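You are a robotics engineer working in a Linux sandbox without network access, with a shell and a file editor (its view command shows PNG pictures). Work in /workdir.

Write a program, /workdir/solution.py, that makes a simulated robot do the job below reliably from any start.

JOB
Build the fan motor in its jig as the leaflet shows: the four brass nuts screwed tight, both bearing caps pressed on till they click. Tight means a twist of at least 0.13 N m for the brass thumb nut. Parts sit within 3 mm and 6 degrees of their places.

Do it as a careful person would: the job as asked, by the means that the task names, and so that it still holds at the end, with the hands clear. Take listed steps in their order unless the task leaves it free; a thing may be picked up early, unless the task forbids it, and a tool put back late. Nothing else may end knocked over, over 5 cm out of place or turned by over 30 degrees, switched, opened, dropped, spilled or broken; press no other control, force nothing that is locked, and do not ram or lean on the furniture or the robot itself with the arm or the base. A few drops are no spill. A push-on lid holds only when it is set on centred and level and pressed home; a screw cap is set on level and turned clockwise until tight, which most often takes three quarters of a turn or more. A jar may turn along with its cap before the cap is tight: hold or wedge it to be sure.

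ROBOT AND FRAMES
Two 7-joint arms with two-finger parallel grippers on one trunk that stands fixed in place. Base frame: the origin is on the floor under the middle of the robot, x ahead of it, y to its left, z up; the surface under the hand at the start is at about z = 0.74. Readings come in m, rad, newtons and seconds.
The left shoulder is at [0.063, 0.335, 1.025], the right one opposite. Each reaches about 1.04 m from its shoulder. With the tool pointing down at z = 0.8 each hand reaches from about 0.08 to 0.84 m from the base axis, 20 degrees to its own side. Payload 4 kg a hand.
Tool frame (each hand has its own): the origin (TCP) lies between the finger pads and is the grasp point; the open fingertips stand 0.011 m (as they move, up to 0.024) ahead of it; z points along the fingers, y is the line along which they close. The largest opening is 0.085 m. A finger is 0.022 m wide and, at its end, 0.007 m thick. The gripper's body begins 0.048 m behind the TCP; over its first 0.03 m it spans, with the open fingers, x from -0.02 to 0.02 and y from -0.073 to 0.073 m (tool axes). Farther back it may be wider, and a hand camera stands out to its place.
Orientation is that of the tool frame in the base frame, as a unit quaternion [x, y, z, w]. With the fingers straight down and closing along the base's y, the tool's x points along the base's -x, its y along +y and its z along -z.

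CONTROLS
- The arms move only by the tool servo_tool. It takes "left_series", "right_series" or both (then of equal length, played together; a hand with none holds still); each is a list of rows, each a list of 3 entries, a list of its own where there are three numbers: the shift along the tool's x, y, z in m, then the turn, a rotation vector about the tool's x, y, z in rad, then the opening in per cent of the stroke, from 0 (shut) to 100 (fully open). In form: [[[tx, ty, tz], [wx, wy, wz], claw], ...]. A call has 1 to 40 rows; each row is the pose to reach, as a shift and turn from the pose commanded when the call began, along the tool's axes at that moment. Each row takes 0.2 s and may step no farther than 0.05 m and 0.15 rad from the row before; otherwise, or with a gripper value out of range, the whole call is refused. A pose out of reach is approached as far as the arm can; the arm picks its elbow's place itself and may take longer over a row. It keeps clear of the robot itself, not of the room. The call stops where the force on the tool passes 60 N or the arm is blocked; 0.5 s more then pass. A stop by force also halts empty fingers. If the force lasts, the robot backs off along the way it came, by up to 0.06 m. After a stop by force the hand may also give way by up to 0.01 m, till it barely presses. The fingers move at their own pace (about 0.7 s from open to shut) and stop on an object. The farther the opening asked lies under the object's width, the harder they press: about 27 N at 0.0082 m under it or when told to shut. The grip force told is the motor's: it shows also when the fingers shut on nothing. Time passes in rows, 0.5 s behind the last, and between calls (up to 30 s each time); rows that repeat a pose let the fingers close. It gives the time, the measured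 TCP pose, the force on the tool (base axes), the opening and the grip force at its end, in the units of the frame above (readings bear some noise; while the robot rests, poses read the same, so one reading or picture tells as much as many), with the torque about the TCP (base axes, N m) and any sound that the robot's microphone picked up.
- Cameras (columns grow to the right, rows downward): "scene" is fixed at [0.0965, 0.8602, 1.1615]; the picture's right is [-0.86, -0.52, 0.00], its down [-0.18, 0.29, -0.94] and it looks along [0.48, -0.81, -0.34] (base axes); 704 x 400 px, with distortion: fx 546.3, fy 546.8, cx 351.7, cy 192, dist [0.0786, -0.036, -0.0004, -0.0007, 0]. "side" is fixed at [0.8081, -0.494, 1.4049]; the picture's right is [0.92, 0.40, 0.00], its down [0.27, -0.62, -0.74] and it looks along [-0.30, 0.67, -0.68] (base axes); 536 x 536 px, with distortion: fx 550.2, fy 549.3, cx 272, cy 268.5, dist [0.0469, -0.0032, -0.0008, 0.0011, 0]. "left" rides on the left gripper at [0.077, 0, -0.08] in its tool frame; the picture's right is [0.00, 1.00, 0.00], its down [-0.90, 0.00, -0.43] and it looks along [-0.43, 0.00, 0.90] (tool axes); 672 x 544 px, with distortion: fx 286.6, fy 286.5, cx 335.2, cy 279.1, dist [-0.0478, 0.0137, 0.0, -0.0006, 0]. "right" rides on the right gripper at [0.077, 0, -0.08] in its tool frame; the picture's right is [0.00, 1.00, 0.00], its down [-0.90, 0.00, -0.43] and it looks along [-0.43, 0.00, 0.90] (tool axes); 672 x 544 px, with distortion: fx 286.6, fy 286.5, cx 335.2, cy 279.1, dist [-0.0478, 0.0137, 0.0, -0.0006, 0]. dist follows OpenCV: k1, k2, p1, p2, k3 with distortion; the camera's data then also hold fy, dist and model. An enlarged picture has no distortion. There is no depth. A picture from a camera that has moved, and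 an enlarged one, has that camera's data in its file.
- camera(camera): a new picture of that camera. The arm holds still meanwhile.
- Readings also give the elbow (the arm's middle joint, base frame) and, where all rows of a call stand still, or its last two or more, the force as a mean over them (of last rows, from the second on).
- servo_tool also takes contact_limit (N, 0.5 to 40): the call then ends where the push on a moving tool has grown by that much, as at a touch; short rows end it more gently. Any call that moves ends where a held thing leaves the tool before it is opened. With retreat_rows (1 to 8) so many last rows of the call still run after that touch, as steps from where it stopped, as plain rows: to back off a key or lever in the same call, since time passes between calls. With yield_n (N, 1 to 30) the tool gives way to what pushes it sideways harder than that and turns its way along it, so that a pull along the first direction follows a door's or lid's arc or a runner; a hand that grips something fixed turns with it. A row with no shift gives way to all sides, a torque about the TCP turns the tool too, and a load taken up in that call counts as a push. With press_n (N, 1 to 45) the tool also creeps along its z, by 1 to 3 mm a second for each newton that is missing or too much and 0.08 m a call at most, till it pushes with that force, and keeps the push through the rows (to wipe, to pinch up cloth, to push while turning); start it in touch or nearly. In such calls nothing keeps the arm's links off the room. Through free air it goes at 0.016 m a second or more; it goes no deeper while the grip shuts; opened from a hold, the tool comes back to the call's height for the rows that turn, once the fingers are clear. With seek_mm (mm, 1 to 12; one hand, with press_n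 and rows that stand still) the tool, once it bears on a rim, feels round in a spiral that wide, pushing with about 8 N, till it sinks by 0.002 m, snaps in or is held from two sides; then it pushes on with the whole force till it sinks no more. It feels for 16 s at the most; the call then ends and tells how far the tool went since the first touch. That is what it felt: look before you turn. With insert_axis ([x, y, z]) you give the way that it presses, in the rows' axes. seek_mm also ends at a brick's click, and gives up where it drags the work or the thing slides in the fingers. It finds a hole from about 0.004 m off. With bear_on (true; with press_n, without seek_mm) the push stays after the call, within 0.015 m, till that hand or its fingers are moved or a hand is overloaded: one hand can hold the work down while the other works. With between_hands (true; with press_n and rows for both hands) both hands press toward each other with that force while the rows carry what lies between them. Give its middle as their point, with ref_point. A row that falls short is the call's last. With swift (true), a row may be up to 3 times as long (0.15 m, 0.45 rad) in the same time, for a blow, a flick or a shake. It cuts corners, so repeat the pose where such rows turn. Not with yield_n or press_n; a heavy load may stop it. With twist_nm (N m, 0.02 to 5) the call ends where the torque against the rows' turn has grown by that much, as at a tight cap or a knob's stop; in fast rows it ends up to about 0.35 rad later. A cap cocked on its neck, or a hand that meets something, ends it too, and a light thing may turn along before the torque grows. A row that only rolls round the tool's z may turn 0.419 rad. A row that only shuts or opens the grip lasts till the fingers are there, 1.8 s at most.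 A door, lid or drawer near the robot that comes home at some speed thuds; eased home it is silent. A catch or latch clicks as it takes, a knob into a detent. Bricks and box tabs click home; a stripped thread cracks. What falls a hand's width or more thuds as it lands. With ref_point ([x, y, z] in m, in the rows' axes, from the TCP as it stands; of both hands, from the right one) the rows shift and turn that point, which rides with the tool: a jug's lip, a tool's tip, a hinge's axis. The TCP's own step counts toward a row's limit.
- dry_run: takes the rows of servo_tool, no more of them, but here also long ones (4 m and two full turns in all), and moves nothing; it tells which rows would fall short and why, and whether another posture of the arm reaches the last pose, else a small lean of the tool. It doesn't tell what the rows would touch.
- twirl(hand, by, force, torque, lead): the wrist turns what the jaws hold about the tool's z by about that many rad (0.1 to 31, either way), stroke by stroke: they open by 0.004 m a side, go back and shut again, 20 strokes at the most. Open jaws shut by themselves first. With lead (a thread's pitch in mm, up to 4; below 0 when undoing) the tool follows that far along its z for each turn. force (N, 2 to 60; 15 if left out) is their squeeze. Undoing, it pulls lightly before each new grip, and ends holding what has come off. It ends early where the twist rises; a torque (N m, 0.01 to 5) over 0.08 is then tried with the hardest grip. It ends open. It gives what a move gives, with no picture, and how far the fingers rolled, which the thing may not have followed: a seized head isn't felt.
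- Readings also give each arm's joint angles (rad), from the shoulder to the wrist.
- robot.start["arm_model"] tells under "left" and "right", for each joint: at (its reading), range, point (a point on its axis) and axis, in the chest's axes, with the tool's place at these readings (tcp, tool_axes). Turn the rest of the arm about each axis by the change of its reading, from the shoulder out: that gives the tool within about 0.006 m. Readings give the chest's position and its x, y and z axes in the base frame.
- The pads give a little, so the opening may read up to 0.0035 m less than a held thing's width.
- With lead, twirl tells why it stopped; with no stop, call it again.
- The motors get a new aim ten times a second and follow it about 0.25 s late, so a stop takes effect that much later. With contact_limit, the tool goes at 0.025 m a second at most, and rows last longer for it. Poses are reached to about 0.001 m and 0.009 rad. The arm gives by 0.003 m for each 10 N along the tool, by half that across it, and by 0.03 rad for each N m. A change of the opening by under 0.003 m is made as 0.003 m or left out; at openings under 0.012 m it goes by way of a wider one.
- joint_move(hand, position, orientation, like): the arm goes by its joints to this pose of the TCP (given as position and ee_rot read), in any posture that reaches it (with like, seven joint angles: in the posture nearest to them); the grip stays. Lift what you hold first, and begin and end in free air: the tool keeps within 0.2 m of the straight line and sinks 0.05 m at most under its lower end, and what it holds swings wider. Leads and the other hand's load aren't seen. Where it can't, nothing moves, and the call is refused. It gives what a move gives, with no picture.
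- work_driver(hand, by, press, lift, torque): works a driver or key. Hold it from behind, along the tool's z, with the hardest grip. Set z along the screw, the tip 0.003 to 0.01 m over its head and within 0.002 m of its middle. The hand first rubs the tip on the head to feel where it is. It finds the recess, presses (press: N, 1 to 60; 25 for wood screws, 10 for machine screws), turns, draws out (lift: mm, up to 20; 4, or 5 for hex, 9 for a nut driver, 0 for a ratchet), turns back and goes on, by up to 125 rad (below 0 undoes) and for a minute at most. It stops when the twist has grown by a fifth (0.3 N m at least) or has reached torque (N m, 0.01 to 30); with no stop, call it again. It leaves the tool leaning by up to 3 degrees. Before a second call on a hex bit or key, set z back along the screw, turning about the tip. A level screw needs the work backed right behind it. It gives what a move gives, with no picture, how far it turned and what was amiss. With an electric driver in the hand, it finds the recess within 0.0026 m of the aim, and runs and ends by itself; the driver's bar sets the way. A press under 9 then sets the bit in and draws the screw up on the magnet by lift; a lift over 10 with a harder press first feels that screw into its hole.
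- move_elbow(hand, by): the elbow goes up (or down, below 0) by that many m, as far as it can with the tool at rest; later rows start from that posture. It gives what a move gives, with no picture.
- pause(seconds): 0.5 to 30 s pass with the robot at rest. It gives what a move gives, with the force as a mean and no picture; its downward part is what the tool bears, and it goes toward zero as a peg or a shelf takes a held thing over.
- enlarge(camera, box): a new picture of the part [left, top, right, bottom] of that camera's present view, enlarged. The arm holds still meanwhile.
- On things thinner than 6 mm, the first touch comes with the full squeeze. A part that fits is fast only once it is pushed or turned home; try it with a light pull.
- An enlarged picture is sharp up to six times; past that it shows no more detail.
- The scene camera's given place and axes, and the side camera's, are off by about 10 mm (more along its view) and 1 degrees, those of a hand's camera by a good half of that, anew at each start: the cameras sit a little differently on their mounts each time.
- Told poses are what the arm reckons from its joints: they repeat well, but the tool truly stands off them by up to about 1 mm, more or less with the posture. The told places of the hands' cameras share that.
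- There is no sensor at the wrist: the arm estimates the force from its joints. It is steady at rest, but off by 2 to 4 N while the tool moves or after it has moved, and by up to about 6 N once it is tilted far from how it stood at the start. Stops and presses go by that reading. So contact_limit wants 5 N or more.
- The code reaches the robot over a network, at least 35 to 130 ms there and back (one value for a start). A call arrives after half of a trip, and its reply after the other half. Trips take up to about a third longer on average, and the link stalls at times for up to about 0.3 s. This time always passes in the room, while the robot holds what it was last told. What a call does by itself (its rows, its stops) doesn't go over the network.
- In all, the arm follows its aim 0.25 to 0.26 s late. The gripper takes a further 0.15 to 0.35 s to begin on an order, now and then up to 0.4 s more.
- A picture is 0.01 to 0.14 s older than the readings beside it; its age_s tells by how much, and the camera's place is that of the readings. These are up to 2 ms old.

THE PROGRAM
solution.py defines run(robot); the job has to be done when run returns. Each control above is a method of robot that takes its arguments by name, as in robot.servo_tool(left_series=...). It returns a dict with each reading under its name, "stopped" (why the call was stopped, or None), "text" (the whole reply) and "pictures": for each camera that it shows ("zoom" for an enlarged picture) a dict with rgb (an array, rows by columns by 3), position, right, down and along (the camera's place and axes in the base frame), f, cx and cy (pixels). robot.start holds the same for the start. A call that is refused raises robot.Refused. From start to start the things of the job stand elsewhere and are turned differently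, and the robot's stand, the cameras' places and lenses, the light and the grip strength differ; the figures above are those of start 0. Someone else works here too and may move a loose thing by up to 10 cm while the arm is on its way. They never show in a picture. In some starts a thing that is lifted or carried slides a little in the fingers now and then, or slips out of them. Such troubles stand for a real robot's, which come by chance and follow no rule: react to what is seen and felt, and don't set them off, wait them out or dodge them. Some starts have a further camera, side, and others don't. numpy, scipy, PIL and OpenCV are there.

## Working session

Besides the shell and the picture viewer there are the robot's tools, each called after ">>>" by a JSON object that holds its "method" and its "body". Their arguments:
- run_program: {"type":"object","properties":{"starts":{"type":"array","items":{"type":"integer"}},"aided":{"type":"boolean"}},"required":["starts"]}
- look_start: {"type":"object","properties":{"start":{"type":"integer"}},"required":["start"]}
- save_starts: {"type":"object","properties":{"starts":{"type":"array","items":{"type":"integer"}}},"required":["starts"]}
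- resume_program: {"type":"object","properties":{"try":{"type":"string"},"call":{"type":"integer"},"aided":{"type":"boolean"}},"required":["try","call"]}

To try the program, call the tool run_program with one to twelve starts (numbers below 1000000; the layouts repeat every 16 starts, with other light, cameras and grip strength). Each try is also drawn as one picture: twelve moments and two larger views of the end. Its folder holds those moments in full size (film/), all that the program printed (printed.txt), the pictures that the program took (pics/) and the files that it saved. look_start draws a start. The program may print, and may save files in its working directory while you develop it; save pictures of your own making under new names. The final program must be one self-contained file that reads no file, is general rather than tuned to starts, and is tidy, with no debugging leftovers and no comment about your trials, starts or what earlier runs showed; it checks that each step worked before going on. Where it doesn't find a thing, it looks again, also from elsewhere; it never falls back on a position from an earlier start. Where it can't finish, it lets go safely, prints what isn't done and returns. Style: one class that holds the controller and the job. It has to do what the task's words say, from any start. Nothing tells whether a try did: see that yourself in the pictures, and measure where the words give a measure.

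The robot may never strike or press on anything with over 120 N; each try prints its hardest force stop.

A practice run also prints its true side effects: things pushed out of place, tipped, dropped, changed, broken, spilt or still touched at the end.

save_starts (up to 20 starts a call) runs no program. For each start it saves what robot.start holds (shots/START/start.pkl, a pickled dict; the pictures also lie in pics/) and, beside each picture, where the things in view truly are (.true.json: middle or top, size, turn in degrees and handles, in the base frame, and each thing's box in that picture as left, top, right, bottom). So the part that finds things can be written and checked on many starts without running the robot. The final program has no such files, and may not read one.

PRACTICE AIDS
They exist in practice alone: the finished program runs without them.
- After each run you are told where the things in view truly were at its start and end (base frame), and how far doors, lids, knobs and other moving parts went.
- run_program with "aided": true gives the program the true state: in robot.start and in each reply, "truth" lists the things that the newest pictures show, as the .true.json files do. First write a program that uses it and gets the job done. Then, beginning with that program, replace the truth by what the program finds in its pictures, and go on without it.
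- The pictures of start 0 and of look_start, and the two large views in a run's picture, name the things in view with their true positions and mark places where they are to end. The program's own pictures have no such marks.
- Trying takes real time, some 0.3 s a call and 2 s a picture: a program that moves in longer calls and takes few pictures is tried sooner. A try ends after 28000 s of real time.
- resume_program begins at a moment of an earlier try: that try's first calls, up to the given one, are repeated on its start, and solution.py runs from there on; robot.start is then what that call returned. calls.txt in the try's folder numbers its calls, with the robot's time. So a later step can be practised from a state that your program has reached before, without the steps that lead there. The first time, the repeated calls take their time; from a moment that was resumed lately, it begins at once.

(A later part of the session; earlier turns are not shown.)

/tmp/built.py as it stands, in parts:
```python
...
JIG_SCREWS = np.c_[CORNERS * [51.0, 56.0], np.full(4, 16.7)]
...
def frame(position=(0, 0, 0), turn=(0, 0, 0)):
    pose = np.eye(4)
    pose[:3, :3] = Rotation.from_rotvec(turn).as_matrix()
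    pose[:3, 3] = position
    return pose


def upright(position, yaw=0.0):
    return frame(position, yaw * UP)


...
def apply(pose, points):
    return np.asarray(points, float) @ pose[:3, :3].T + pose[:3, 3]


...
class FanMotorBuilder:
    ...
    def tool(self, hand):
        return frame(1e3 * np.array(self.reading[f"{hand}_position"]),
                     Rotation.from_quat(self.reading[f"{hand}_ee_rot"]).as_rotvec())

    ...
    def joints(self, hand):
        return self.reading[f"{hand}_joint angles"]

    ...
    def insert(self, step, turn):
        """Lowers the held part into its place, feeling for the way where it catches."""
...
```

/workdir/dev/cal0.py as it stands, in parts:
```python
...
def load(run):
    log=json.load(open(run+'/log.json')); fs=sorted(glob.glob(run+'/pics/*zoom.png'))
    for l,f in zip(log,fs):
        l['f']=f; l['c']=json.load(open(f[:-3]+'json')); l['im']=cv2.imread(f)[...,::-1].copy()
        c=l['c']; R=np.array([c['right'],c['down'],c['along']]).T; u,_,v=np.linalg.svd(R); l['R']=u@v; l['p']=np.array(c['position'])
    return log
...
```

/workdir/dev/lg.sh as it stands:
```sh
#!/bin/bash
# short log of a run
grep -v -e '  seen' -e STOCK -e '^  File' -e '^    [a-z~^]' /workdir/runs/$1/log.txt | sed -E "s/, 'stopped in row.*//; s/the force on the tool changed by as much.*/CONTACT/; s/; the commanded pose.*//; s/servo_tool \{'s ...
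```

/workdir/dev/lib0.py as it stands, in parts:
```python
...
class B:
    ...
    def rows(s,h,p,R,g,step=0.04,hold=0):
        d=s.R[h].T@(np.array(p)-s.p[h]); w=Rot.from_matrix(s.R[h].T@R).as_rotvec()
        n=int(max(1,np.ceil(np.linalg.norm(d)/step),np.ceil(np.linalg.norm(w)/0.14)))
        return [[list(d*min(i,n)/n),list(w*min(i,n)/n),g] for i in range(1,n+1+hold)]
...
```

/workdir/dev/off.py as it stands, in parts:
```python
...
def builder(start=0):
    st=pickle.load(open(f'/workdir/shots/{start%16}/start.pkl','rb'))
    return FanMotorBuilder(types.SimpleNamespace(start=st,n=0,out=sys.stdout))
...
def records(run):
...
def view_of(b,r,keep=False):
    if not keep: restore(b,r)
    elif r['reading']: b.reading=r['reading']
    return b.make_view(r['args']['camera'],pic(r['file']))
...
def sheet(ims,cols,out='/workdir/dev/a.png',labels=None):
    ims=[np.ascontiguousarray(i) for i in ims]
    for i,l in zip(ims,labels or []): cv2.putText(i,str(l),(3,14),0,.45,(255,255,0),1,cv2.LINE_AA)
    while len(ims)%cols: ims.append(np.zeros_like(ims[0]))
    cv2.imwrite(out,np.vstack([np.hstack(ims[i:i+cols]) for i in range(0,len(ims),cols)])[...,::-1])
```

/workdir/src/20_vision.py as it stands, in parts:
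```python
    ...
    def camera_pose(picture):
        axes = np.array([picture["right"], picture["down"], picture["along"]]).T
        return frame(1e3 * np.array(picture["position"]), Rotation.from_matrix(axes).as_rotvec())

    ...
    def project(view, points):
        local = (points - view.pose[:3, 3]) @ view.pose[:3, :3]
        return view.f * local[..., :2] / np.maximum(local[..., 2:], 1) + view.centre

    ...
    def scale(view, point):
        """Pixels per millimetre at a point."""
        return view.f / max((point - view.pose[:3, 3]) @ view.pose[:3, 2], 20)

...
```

```bash
cd /workdir; for r in 026_start39 026_start26; do echo == $r; dev/lg.sh $r 170 | grep -v -e 'sight jig' -e mount -e 'fallen?'; done
```

```text
== 026_start39
36#17   sight fingers 0.96
36#17 calib left 6 [-1.46, -1.37, 5.85] [8.76, -7.6, 8.63] [679.95, -119.86, 740.35] 1.88 [-0.01, -0.7, -0.04] 0.17
70#31   sight fingers 0.99
70#31 calib right 6 [2.42, 1.33, -6.28] [-1.05, -12.65, 20.1] [678.42, -120.63, 739.4] -4.9 [0.23, -0.53, 1.72] 0.58
88#41 PICK bearing left 0.7 0.05 [758.05, -22.69, 739.85] 0.0 11.28
112#44   locate bearing [2.05, 2.31, 0.28] 0.0 0.92
116#47   gripped bearing 15.6 28.8
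117#49 SET DOWN bearing [446.2, -86.27, 749.61]
   >#51  row 8 (left hand): the held thing left the tool
120#52 FAIL Traceback (most recent call last):
          ~~~^^^^^^^^^^^^^
                                                ~~~~~~~~~~^^^^^^^^^^^^^^^^^^^^^^^^^^^^^^^^^
       ~~~~~~~~~^^^^^^^^^^^^^^^^^^^^^^^^^^^^^^^^^^^^^^^^^^^^^^^^^^^
           ~~~~~~~~~^^^^^^^^^^^^^^^^^^^^^^^^^^^^^^^^^^^^^^^^^^^^^^
RuntimeError: the bearing slipped out of the fingers
 [([585.0, -42.0, 748.0], 90, 62.0), ([584.0, -151.0, 748.0], 0, -28.0)]
129#55 PICK slinger right 0.7 0.11 [672.43, 30.08, 739.89] 0.0 13.36
134#57   locate slinger [0.13, 2.15, 0.55] 0.0 0.97
139#60   gripped slinger 14.8 29.2
140#62 SET DOWN slinger [450.32, -86.33, 750.95]
150#68 LAID slinger [([458.0, -84.0, 748.0], 90, 111.0)]
169#81 FAIL Traceback (most recent call last):
         ~~~~~~~~~~~~~~~~~~~~~~~~~~~~~~~~~~~~~~~~~~~~~~~~~~~^^^
IndexError: list index out of range
 [([458.0, -84.0, 748.0], 90, 111.0)]
207#84 PICK nut left 0.7 0.16 [581.62, -105.1, 739.86] 0.0 8.51
212#86   locate nut [1.64, 0.74, -0.02] 0.0 1.0
216#89   gripped nut 17.5 28.4
217#91 SET DOWN nut [455.38, -79.8, 750.9]
226#97 LAID nut [([451.0, -116.0, 745.0], 180, -104.0)]
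251#110 FOUND nut [448.07, -118.98, 739.08] [0.1, 0.15, 0.98]
251#111 FAIL Traceback (most recent call last):
         ~~~~~~~~~~~~~~~~~~~~~~~~~~~~~~~~~~~~~~~~~~~~~~~~~~~^^^
IndexError: list index out of range
 [([608.0, -191.0, 745.0], 0, 46.0), ([451.0, -116.0, 745.0], 180, -104.0), ([715.0, -203.0, 745.0], 0, 178.0)]
288#114 PICK spacer left 0.7 0.08 [816.62, 198.83, 739.89] 0.0 20.11
293#116   locate spacer [0.57, -0.57, 0.46] 0.0 0.96
297#119   gripped spacer 13.7 28.8
298#121 SET DOWN spacer [605.46, 156.2, 750.96]
308#127 LAID spacer [([607.0, 148.0, 747.0], 90, -169.0)]
   >#129 move_elbow {'left hand out of reach, approached as far as the arm can': 'row 1'}
331#143 FAIL Traceback (most recent call last):
         ~~~~~~~~~~~~~~~~~~~~~~~~~~~~~~~~~~~~~~~~~~~~~~~~~~~^^^
IndexError: list index out of range
 [([607.0, 148.0, 747.0], 90, -169.0)]
347#146 PICK thrust ring left 0.7 0.15 [614.72, 59.07, 739.85] 0.0 10.62
351#148   locate thrust ring [0.04, 0.11, 0.45] 0.0 0.93
356#151   gripped thrust ring 17.5 28.3
357#153 SET DOWN thrust ring [605.75, 154.75, 751.13]
367#159 LAID thrust ring [([605.0, 150.0, 762.0], 90, 11.0)]
   >#161 move_elbow {'left hand out of reach, approached as far as the arm can': 'row 1'}
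390#174 FAIL Traceback (most recent call last):
         ~~~~~~~~~~~~~~~~~~~~~~~~~~~~~~~~~~~~~~~~~~~~~~~~~~~^^^
IndexError: list index out of range
 [([605.0, 150.0, 762.0], 90, 11.0)]
407#177 PICK rotor right 0.05 1.0 [505.86, -370.78, 739.76] 0.0 50.0
410#179   locate rotor [1.36, -0.42, -0.07] 0.0 0.89
415#182   gripped rotor 8.0 28.9
416#184   locate rotor [0.86, 0.32, -6.09] 0.0 0.83
416#184   gauge rotor [0.86, 0.32, -0.09] [4.59, 1.35, 0.0] 0.83
   >#187 servo_tool {'right hand out of reach, approached as far as the arm can': 'row 3 (row 3: joint 4 at its end (1 is at the shoulder); short by 0.006 m and 0.052 rad
427#191 TOPPLED [([650.0, 206.0, 760.0], 106, 12.0)]
456#205 FAIL Traceback (most recent call last):
         ~~~~~~~~~~~~~~~~~~~~~~~~~~~~~~~~~~~~~~~~~~~~~~~~~~~^^^
IndexError: list index out of range
 [([650.0, 206.0, 760.0], 106, 12.0)]
== 026_start26
41#17   sight fingers 0.98
41#17 calib left 6 [2.0, -8.26, 1.24] [-11.48, 5.3, -10.28] [530.09, -20.59, 740.53] 7.06 [-0.12, -0.1, -1.24] 0.32
75#31   sight fingers 0.99
75#31 calib right 6 [-2.44, -3.35, -6.58] [-4.75, -1.14, 10.94] [529.63, -20.67, 740.19] -1.25 [0.04, -0.53, 0.15] 0.17
92#41 PICK bearing left 0.7 0.17 [433.02, -104.79, 740.36] 0.0 10.9
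114#44   locate bearing [-2.0, 1.75, 0.02] 0.0 0.95
118#47   gripped bearing 15.6 41.3
119#49 SET DOWN bearing [525.25, 227.33, 750.07]
130#55 LAID bearing [([536.0, 228.0, 748.0], 90, 88.0)]
151#68 FOUND bearing [526.97, 227.7, 748.41] [1.0, -0.01, -0.07]
151#68 PICK bearing left -0.6 1.96 [526.97, 227.7, 748.41] 1.64 11.72
165#70   locate bearing [0.42, 0.43, 0.41] 0.0 0.51
169#73   gripped bearing 16.0 41.3
170#75 SET DOWN bearing [441.63, 110.54, 744.37]
   >#81 move_elbow {'left hand out of reach, approached as far as the arm can': 'row 1'}
205#93 FOUND bearing [440.5, 112.01, 740.36] [0.0, 0.0, 1.0]
205#94 RESULT bearing [([441.0, 112.0, 748.0], 0, 62.0)]
205#94 PICK slinger right 0.7 0.14 [502.24, 143.61, 740.38] 0.0 17.47
234#97   locate slinger [0.92, 1.11, 0.31] 0.0 0.93
238#100   gripped slinger 14.8 40.8
240#102 SET DOWN slinger [537.72, 225.63, 751.53]
251#108 LAID slinger [([531.0, 229.0, 748.0], 90, -113.0)]
277#122 FAIL Traceback (most recent call last):
         ~~~~~~~~~~~~~~~~~~~~~~~~~~~~~~~~~~~~~~~~~~~~~~~~~~~^^^
IndexError: list index out of range
 [([531.0, 229.0, 748.0], 90, -113.0)]
294#125 PICK nut left 0.7 0.11 [351.39, -297.4, 740.36] 0.0 15.31
301#127   locate nut [-0.13, -0.71, -0.04] 0.0 1.0
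305#130   gripped nut 17.5 40.7
306#132 SET DOWN nut [501.53, 180.59, 751.44]
319#138 LAID nut [([508.0, 185.0, 749.0], 90, -55.0)]
340#151 FOUND nut [503.91, 182.13, 748.54] [0.87, 0.5, -0.0]
340#151 PICK nut left -0.4 2.69 [503.91, 182.13, 748.54] 1.57 8.35
354#153   locate nut [-0.32, 0.58, 0.02] -0.0 0.98
358#156   gripped nut 17.2 41.0
360#158 SET DOWN nut [500.51, 158.2, 747.96]
387#175 FOUND nut [502.04, 158.52, 739.72] [-0.16, 0.02, 0.99]
387#176 RESULT nut [([500.0, 159.0, 745.0], 0, -122.0)]
387#176 PICK spacer right 0.7 0.14 [521.79, 94.34, 740.36] 0.0 15.59
410#179   locate spacer [-0.99, -0.21, 0.22] 0.0 0.92
414#182   gripped spacer 13.7 40.6
416#184 SET DOWN spacer [550.18, 237.44, 751.43]
425#190 LAID spacer [([555.0, 234.0, 745.0], 0, -73.0)]
450#203 FOUND spacer [556.76, 233.95, 739.46] [-0.16, -0.01, 0.99]
450#204 FAIL Traceback (most recent call last):
         ~~~~~~~~~~~~~~~~~~~~~~~~~~~~~~~~~~~~~~~~~~~~~~~~~~~^^^
IndexError: list index out of range
 [([555.0, 234.0, 745.0], 0, -73.0)]
467#207 PICK thrust ring right 0.7 0.19 [419.46, 41.37, 740.35] 0.0 10.36
472#209   locate thrust ring [-1.19, 0.92, 0.25] 0.0 0.97
476#212   gripped thrust ring 17.2 41.1
477#214 SET DOWN thrust ring [479.71, 290.19, 751.66]
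488#220 LAID thrust ring [([482.0, 287.0, 749.0], 90, 34.0)]
514#234 FAIL Traceback (most recent call last):
         ~~~~~~~~~~~~~~~~~~~~~~~~~~~~~~~~~~~~~~~~~~~~~~~~~~~^^^
IndexError: list index out of range
 [([482.0, 287.0, 749.0], 90, 34.0)]
538#237 PICK rotor left 0 0.0 [611.5, -27.25, 740.3] 0.0 50.0
543#239   locate rotor [0.67, -0.01, 0.14] 0.0 0.88
548#242   gripped rotor 8.1 40.7
549#244   locate rotor [0.67, -0.23, -5.95] -0.0 0.8
549#244   gauge rotor [0.69, 0.19, 0.05] [2.31, -2.07, 0.0] 0.8
560#251 TOPPLED [([555.0, 276.0, 762.0], 90, -99.0)]
582#263 FOUND rotor [497.41, 285.62, 762.33] [0.99, -0.16, -0.0]
582#263 PICK rotor left 0 0.0 [497.41, 285.62, 762.33] 1.57 15.01
615#265   locate rotor [0.08, -0.68, 0.08] 0.0 0.73
627#272   locate rotor [-31.86, 5.75, -10.9] -0.12 0.1
627#273 FAIL Traceback (most recent call last):
RuntimeError: the rotor did not swing upright
 [([448.0, 294.0, 855.0], 90, -98.0)]
627#273 SET DOWN rotor [492.5, 286.3, 739.03]
```

```bash
cd /workdir; cat > dev/t27.py <<'E'
import sys,time; sys.path.insert(0,'dev')
from off import *
O=pickle.load(open('/tmp/obs.pkl','rb')); D=pickle.load(open('/tmp/cal.pkl','rb')); b=builder(0); marks=np.vstack([JIG_SCREWS,(0,0,16)])
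rv=lambda M:Rotation.from_matrix(M[:3,:3]).as_rotvec()
out=[]
for o,d in zip(O,D):
    jig=upright(np.r_[np.rint(o['jig'][:2,3]/10-3)//5*50+30 if 0 else np.rint((o['jig'][:2,3]-[30,30])/50)*50+30,740]); rows=[]
    for (v,p),r in zip(o['seen'],d['circle']):
        K=np.array([[v.f,0,v.centre[0]],[0,v.f,v.centre[1]],[0,0,1]])
        ok,rr,tt=cv2.solvePnP(apply(jig,marks),p,K,None,rv(inv(v.told)).copy(),inv(v.told)[:3,3].copy(),True)
        true=inv(frame(tt.ravel(),rr.ravel()))@o['tool']
        b.reading=r['reading']; read=b.tool(d['hand']); told=v.told@inv(o['mount'])
        rows.append(dict(true=true,read=read,told=told,raw=b.camera_pose(r['pics']['zoom']),q=np.array(b.joints(d['hand'])),reading=r['reading']))
        if d['run'][-2:] in ('39','27'): print(d['run'][-2:],d['hand'],(true-read)[:3,3],1e3*rv(true@inv(read)),'|',(true-told)[:3,3],1e3*rv(true@inv(told)), r['reading']['chest position'],r['reading']['chest axes'][0])
    out.append(dict(run=d['run'],hand=d['hand'],rows=rows))
pickle.dump(out,open('/tmp/kin.pkl','wb'))
for k in ('read','told'):
    P=np.array([[np.r_[(r['true']-r[k])[:3,3],1e3*rv(r['true']@inv(r[k]))] for r in o['rows']] for o in out]); print(k,P.mean((0,1)),P.std((0,1)),P.std(1,ddof=1).mean(0))
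E
python3 dev/t27.py
```

```text
27 left [-0.23  1.09  0.44] [10.01  0.4  -4.78] | [-0.22  0.88  0.51] [ 9.35  0.88 -4.61] [0.0, -0.0, 1.025] [1.0, 0.0, 0.0]
27 left [-0.08  1.47  0.11] [10.15 -4.06 -4.76] | [0.09 1.46 0.09] [ 8.04 -4.52 -5.91] [0.0, -0.0, 1.025] [1.0, 0.0, 0.0]
27 left [0.42 1.3  0.77] [ 4.96 -8.81 -8.26] | [0.28 1.3  0.47] [ 2.85 -9.47 -7.28] [0.0, -0.0, 1.025] [1.0, 0.0, 0.0]
27 left [-0.29  1.06  0.97] [ 7.52  0.27 -7.09] | [-0.16  1.03  0.96] [ 7.25  1.57 -7.5 ] [0.0, -0.0, 1.025] [1.0, 0.0, 0.0]
27 left [0.18 0.37 1.27] [-3.6   3.25 -8.05] | [-0.1   0.21  1.47] [-4.24  5.95 -7.53] [0.0, -0.0, 1.025] [1.0, 0.0, 0.0]
27 left [0.23 0.91 1.06] [ 4.57  5.69 -3.95] | [0.07 0.79 1.13] [ 3.18  6.17 -5.03] [0.0, -0.0, 1.025] [1.0, 0.0, 0.0]
27 right [-0.58  0.61 -0.54] [-5.8   5.41  0.4 ] | [-0.67  0.33 -0.28] [-6.56  6.21  0.15] [0.0, -0.0, 1.025] [1.0, 0.0, 0.0]
27 right [-0.36  0.51 -0.69] [0.85 8.6  0.44] | [-0.21  0.36 -1.09] [-2.08  7.81 -0.03] [0.0, -0.0, 1.025] [1.0, 0.0, 0.0]
27 right [-0.83  0.83 -1.05] [0.57 5.59 0.85] | [-0.76  0.79 -1.11] [-1.1   3.73  0.06] [0.0, -0.0, 1.025] [1.0, 0.0, 0.0]
27 right [-1.54  0.37 -0.57] [-2.78  1.57  0.15] | [-1.51  0.36 -0.62] [-3.96  2.81  0.47] [0.0, -0.0, 1.025] [1.0, 0.0, 0.0]
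27 right [-0.15  0.05 -0.84] [-3.86 -1.17 -1.07] | [-0.41 -0.06 -0.83] [-5.11  1.72 -0.03] [0.0, -0.0, 1.025] [1.0, 0.0, 0.0]
27 right [-0.22  0.41 -0.53] [-5.33  6.37  1.5 ] | [-0.3   0.25 -0.4 ] [-6.74  6.72  0.69] [0.0, -0.0, 1.025] [1.0, 0.0, 0.0]
39 left [-0.37  0.39 -0.87] [ 4.14 -0.79 -0.23] | [-0.36  0.28 -0.84] [ 3.4  -1.12 -1.94] [-0.0, 0.0001, 1.0247] [1.0, 0.0, 0.0]
39 left [-0.27  0.36 -0.61] [ 1.37  0.13 -1.74] | [-0.16  0.26 -0.49] [ 1.7  -1.66 -2.03] [-0.0, 0.0001, 1.0247] [1.0, 0.0, 0.0]
39 left [ 0.13  0.32 -0.64] [-0.87 -1.65 -3.44] | [ 0.37  0.57 -0.3 ] [-0.32 -4.21 -3.51] [-0.0, 0.0001, 1.0247] [1.0, 0.0, 0.0]
39 left [-0.74  0.57 -0.46] [-0.45 -0.01 -3.42] | [-0.38  0.59 -0.57] [-0.19 -0.8  -2.73] [-0.0, 0.0001, 1.0247] [1.0, 0.0, 0.0]
39 left [-0.27 -0.25 -0.22] [-0.38  5.   -3.7 ] | [-0.18 -0.36 -0.49] [-0.98  2.34 -2.88] [-0.0, 0.0001, 1.0247] [1.0, 0.0, 0.0]
39 left [-0.08  0.28 -0.66] [ 1.64  1.75 -2.99] | [-0.2   0.14 -0.73] [ 1.09  2.02 -2.45] [-0.0, 0.0001, 1.0247] [1.0, 0.0, 0.0]
39 right [ 0.55 -0.1   0.59] [ 2.38  1.71 -4.58] | [ 0.7  -0.15  0.54] [ 2.41  0.79 -5.04] [-0.0, 0.0001, 1.0247] [1.0, 0.0, 0.0]
39 right [0.56 0.27 0.28] [ 6.22  2.35 -3.04] | [0.59 0.37 0.4 ] [ 5.41  1.55 -3.45] [-0.0, 0.0001, 1.0247] [1.0, 0.0, 0.0]
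39 right [1.09 0.72 0.4 ] [ 6.43  0.2  -2.51] | [1.4  0.65 0.18] [ 6.06 -2.06 -2.82] [-0.0, 0.0001, 1.0247] [1.0, 0.0, 0.0]
39 right [0.49 0.1  0.71] [ 3.65 -0.07 -3.43] | [0.38 0.05 0.61] [ 4.85 -0.43 -2.8 ] [-0.0, 0.0001, 1.0247] [1.0, 0.0, 0.0]
39 right [ 0.71 -0.65  0.43] [ 4.14 -1.06 -4.56] | [ 0.82 -0.71  0.66] [ 2.09 -1.97 -3.53] [-0.0, 0.0001, 1.0247] [1.0, 0.0, 0.0]
39 right [ 0.74 -0.34  0.83] [ 1.96 -0.09 -3.43] | [ 0.84 -0.5   0.87] [-0.05 -0.67 -4.84] [-0.0, 0.0001, 1.0247] [1.0, 0.0, 0.0]
read [-0.14  0.17 -0.21 -0.32  1.31 -1.46] [0.49 0.56 0.52 3.22 2.72 2.22] [0.34 0.38 0.2  2.28 2.45 0.96]
told [-0.11  0.17 -0.21 -0.32  0.98 -1.49] [0.49 0.58 0.53 3.   2.83 2.12] [0.34 0.4  0.23 2.21 2.41 0.52]
```

```bash
cd /workdir; cat > dev/t28.py <<'E'
import sys,time; sys.path.insert(0,'dev')
from off import *
import itertools
def cases(runs):
    out=[]
    for run in runs:
        R=records(run); rs=[r for r in R if r['name']=='enlarge' and 'find_fallen' in r['stack']]
        for i in range(0,len(rs)-5,6):
            g=rs[i:i+6]; tr={}
            for r in g:
                for t in r['reply'].get('truth',[]): tr[t['name'],tuple(np.round(t['centre'],2))]=t
            out.append(dict(run=run,rs=g,truth=list(tr.values()),kind=g[0]['state']['last_kind']))
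    return out
if __name__=='__main__':
    C=cases(sorted(glob.glob('runs/026_*'))); b=builder(0); ims=[]; labels=[]
    for c in C:
        ts=[t for t in c['truth'] if c['kind'].split()[0] in t['name'] and 45<t['tilt']<135]
        print(c['run'],c['rs'][-1]['n'],c['kind'],ts)
        if not ts: continue
        for r in c['rs']:
            v=view_of(b,r); p=1e3*np.array(ts[0]['centre']); h=int(b.scale(v,p)*(150 if c['kind']=='rotor' else 40))
            ims.append(cv2.resize(cv2.getRectSubPix(v.rgb.astype('u1'),(h,h),tuple(map(float,b.project(v,p)))),(150,150),interpolation=cv2.INTER_CUBIC)); labels.append('%d %.1f'%(r['n'],b.scale(v,p)))
    sheet(ims,12,labels=labels)
E
python3 dev/t28.py | cut -c1-200
```

```text
runs/026_start26 68 bearing [{'name': 'sleeve bearing', 'centre': [0.536, 0.228, 0.748], 'size': [0.016, 0.016, 0.017], 'yaw': 88.0, 'tilt': 90, 'foot_top_z': [0.737, 0.759]}]
runs/026_start26 93 bearing []
runs/026_start26 121 slinger [{'name': 'oil slinger', 'centre': [0.531, 0.229, 0.748], 'size': [0.016, 0.016, 0.009], 'yaw': -113.0, 'tilt': 90, 'foot_top_z': [0.738, 0.758]}]
runs/026_start26 151 nut [{'name': 'brass thumb nut', 'centre': [0.508, 0.185, 0.749], 'size': [0.018, 0.018, 0.01], 'yaw': -55.0, 'tilt': 90, 'foot_top_z': [0.738, 0.759]}]
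runs/026_start26 175 nut []
runs/026_start26 203 spacer []
runs/026_start26 233 thrust ring [{'name': 'thrust ring', 'centre': [0.482, 0.287, 0.749], 'size': [0.018, 0.018, 0.007], 'yaw': 34.0, 'tilt': 90, 'foot_top_z': [0.738, 0.76]}]
runs/026_start26 263 rotor [{'name': 'motor rotor', 'centre': [0.555, 0.276, 0.762], 'size': [0.044, 0.044, 0.118], 'yaw': -99.0, 'tilt': 90, 'foot_top_z': [0.733, 0.791]}]
runs/026_start39 80 slinger [{'name': 'oil slinger', 'centre': [0.458, -0.084, 0.748], 'size': [0.016, 0.016, 0.009], 'yaw': 111.0, 'tilt': 90, 'foot_top_z': [0.738, 0.758]}]
runs/026_start39 110 nut []
runs/026_start39 142 spacer [{'name': 'nylon spacer', 'centre': [0.607, 0.148, 0.747], 'size': [0.014, 0.014, 0.01], 'yaw': -169.0, 'tilt': 90, 'foot_top_z': [0.738, 0.756]}]
runs/026_start39 173 thrust ring [{'name': 'thrust ring', 'centre': [0.605, 0.15, 0.762], 'size': [0.018, 0.018, 0.007], 'yaw': 11.0, 'tilt': 90, 'foot_top_z': [0.751, 0.773]}]
runs/026_start39 204 rotor [{'name': 'motor rotor', 'centre': [0.65, 0.206, 0.76], 'size': [0.044, 0.044, 0.118], 'yaw': 12.0, 'tilt': 106, 'foot_top_z': [0.72, 0.799]}]
```

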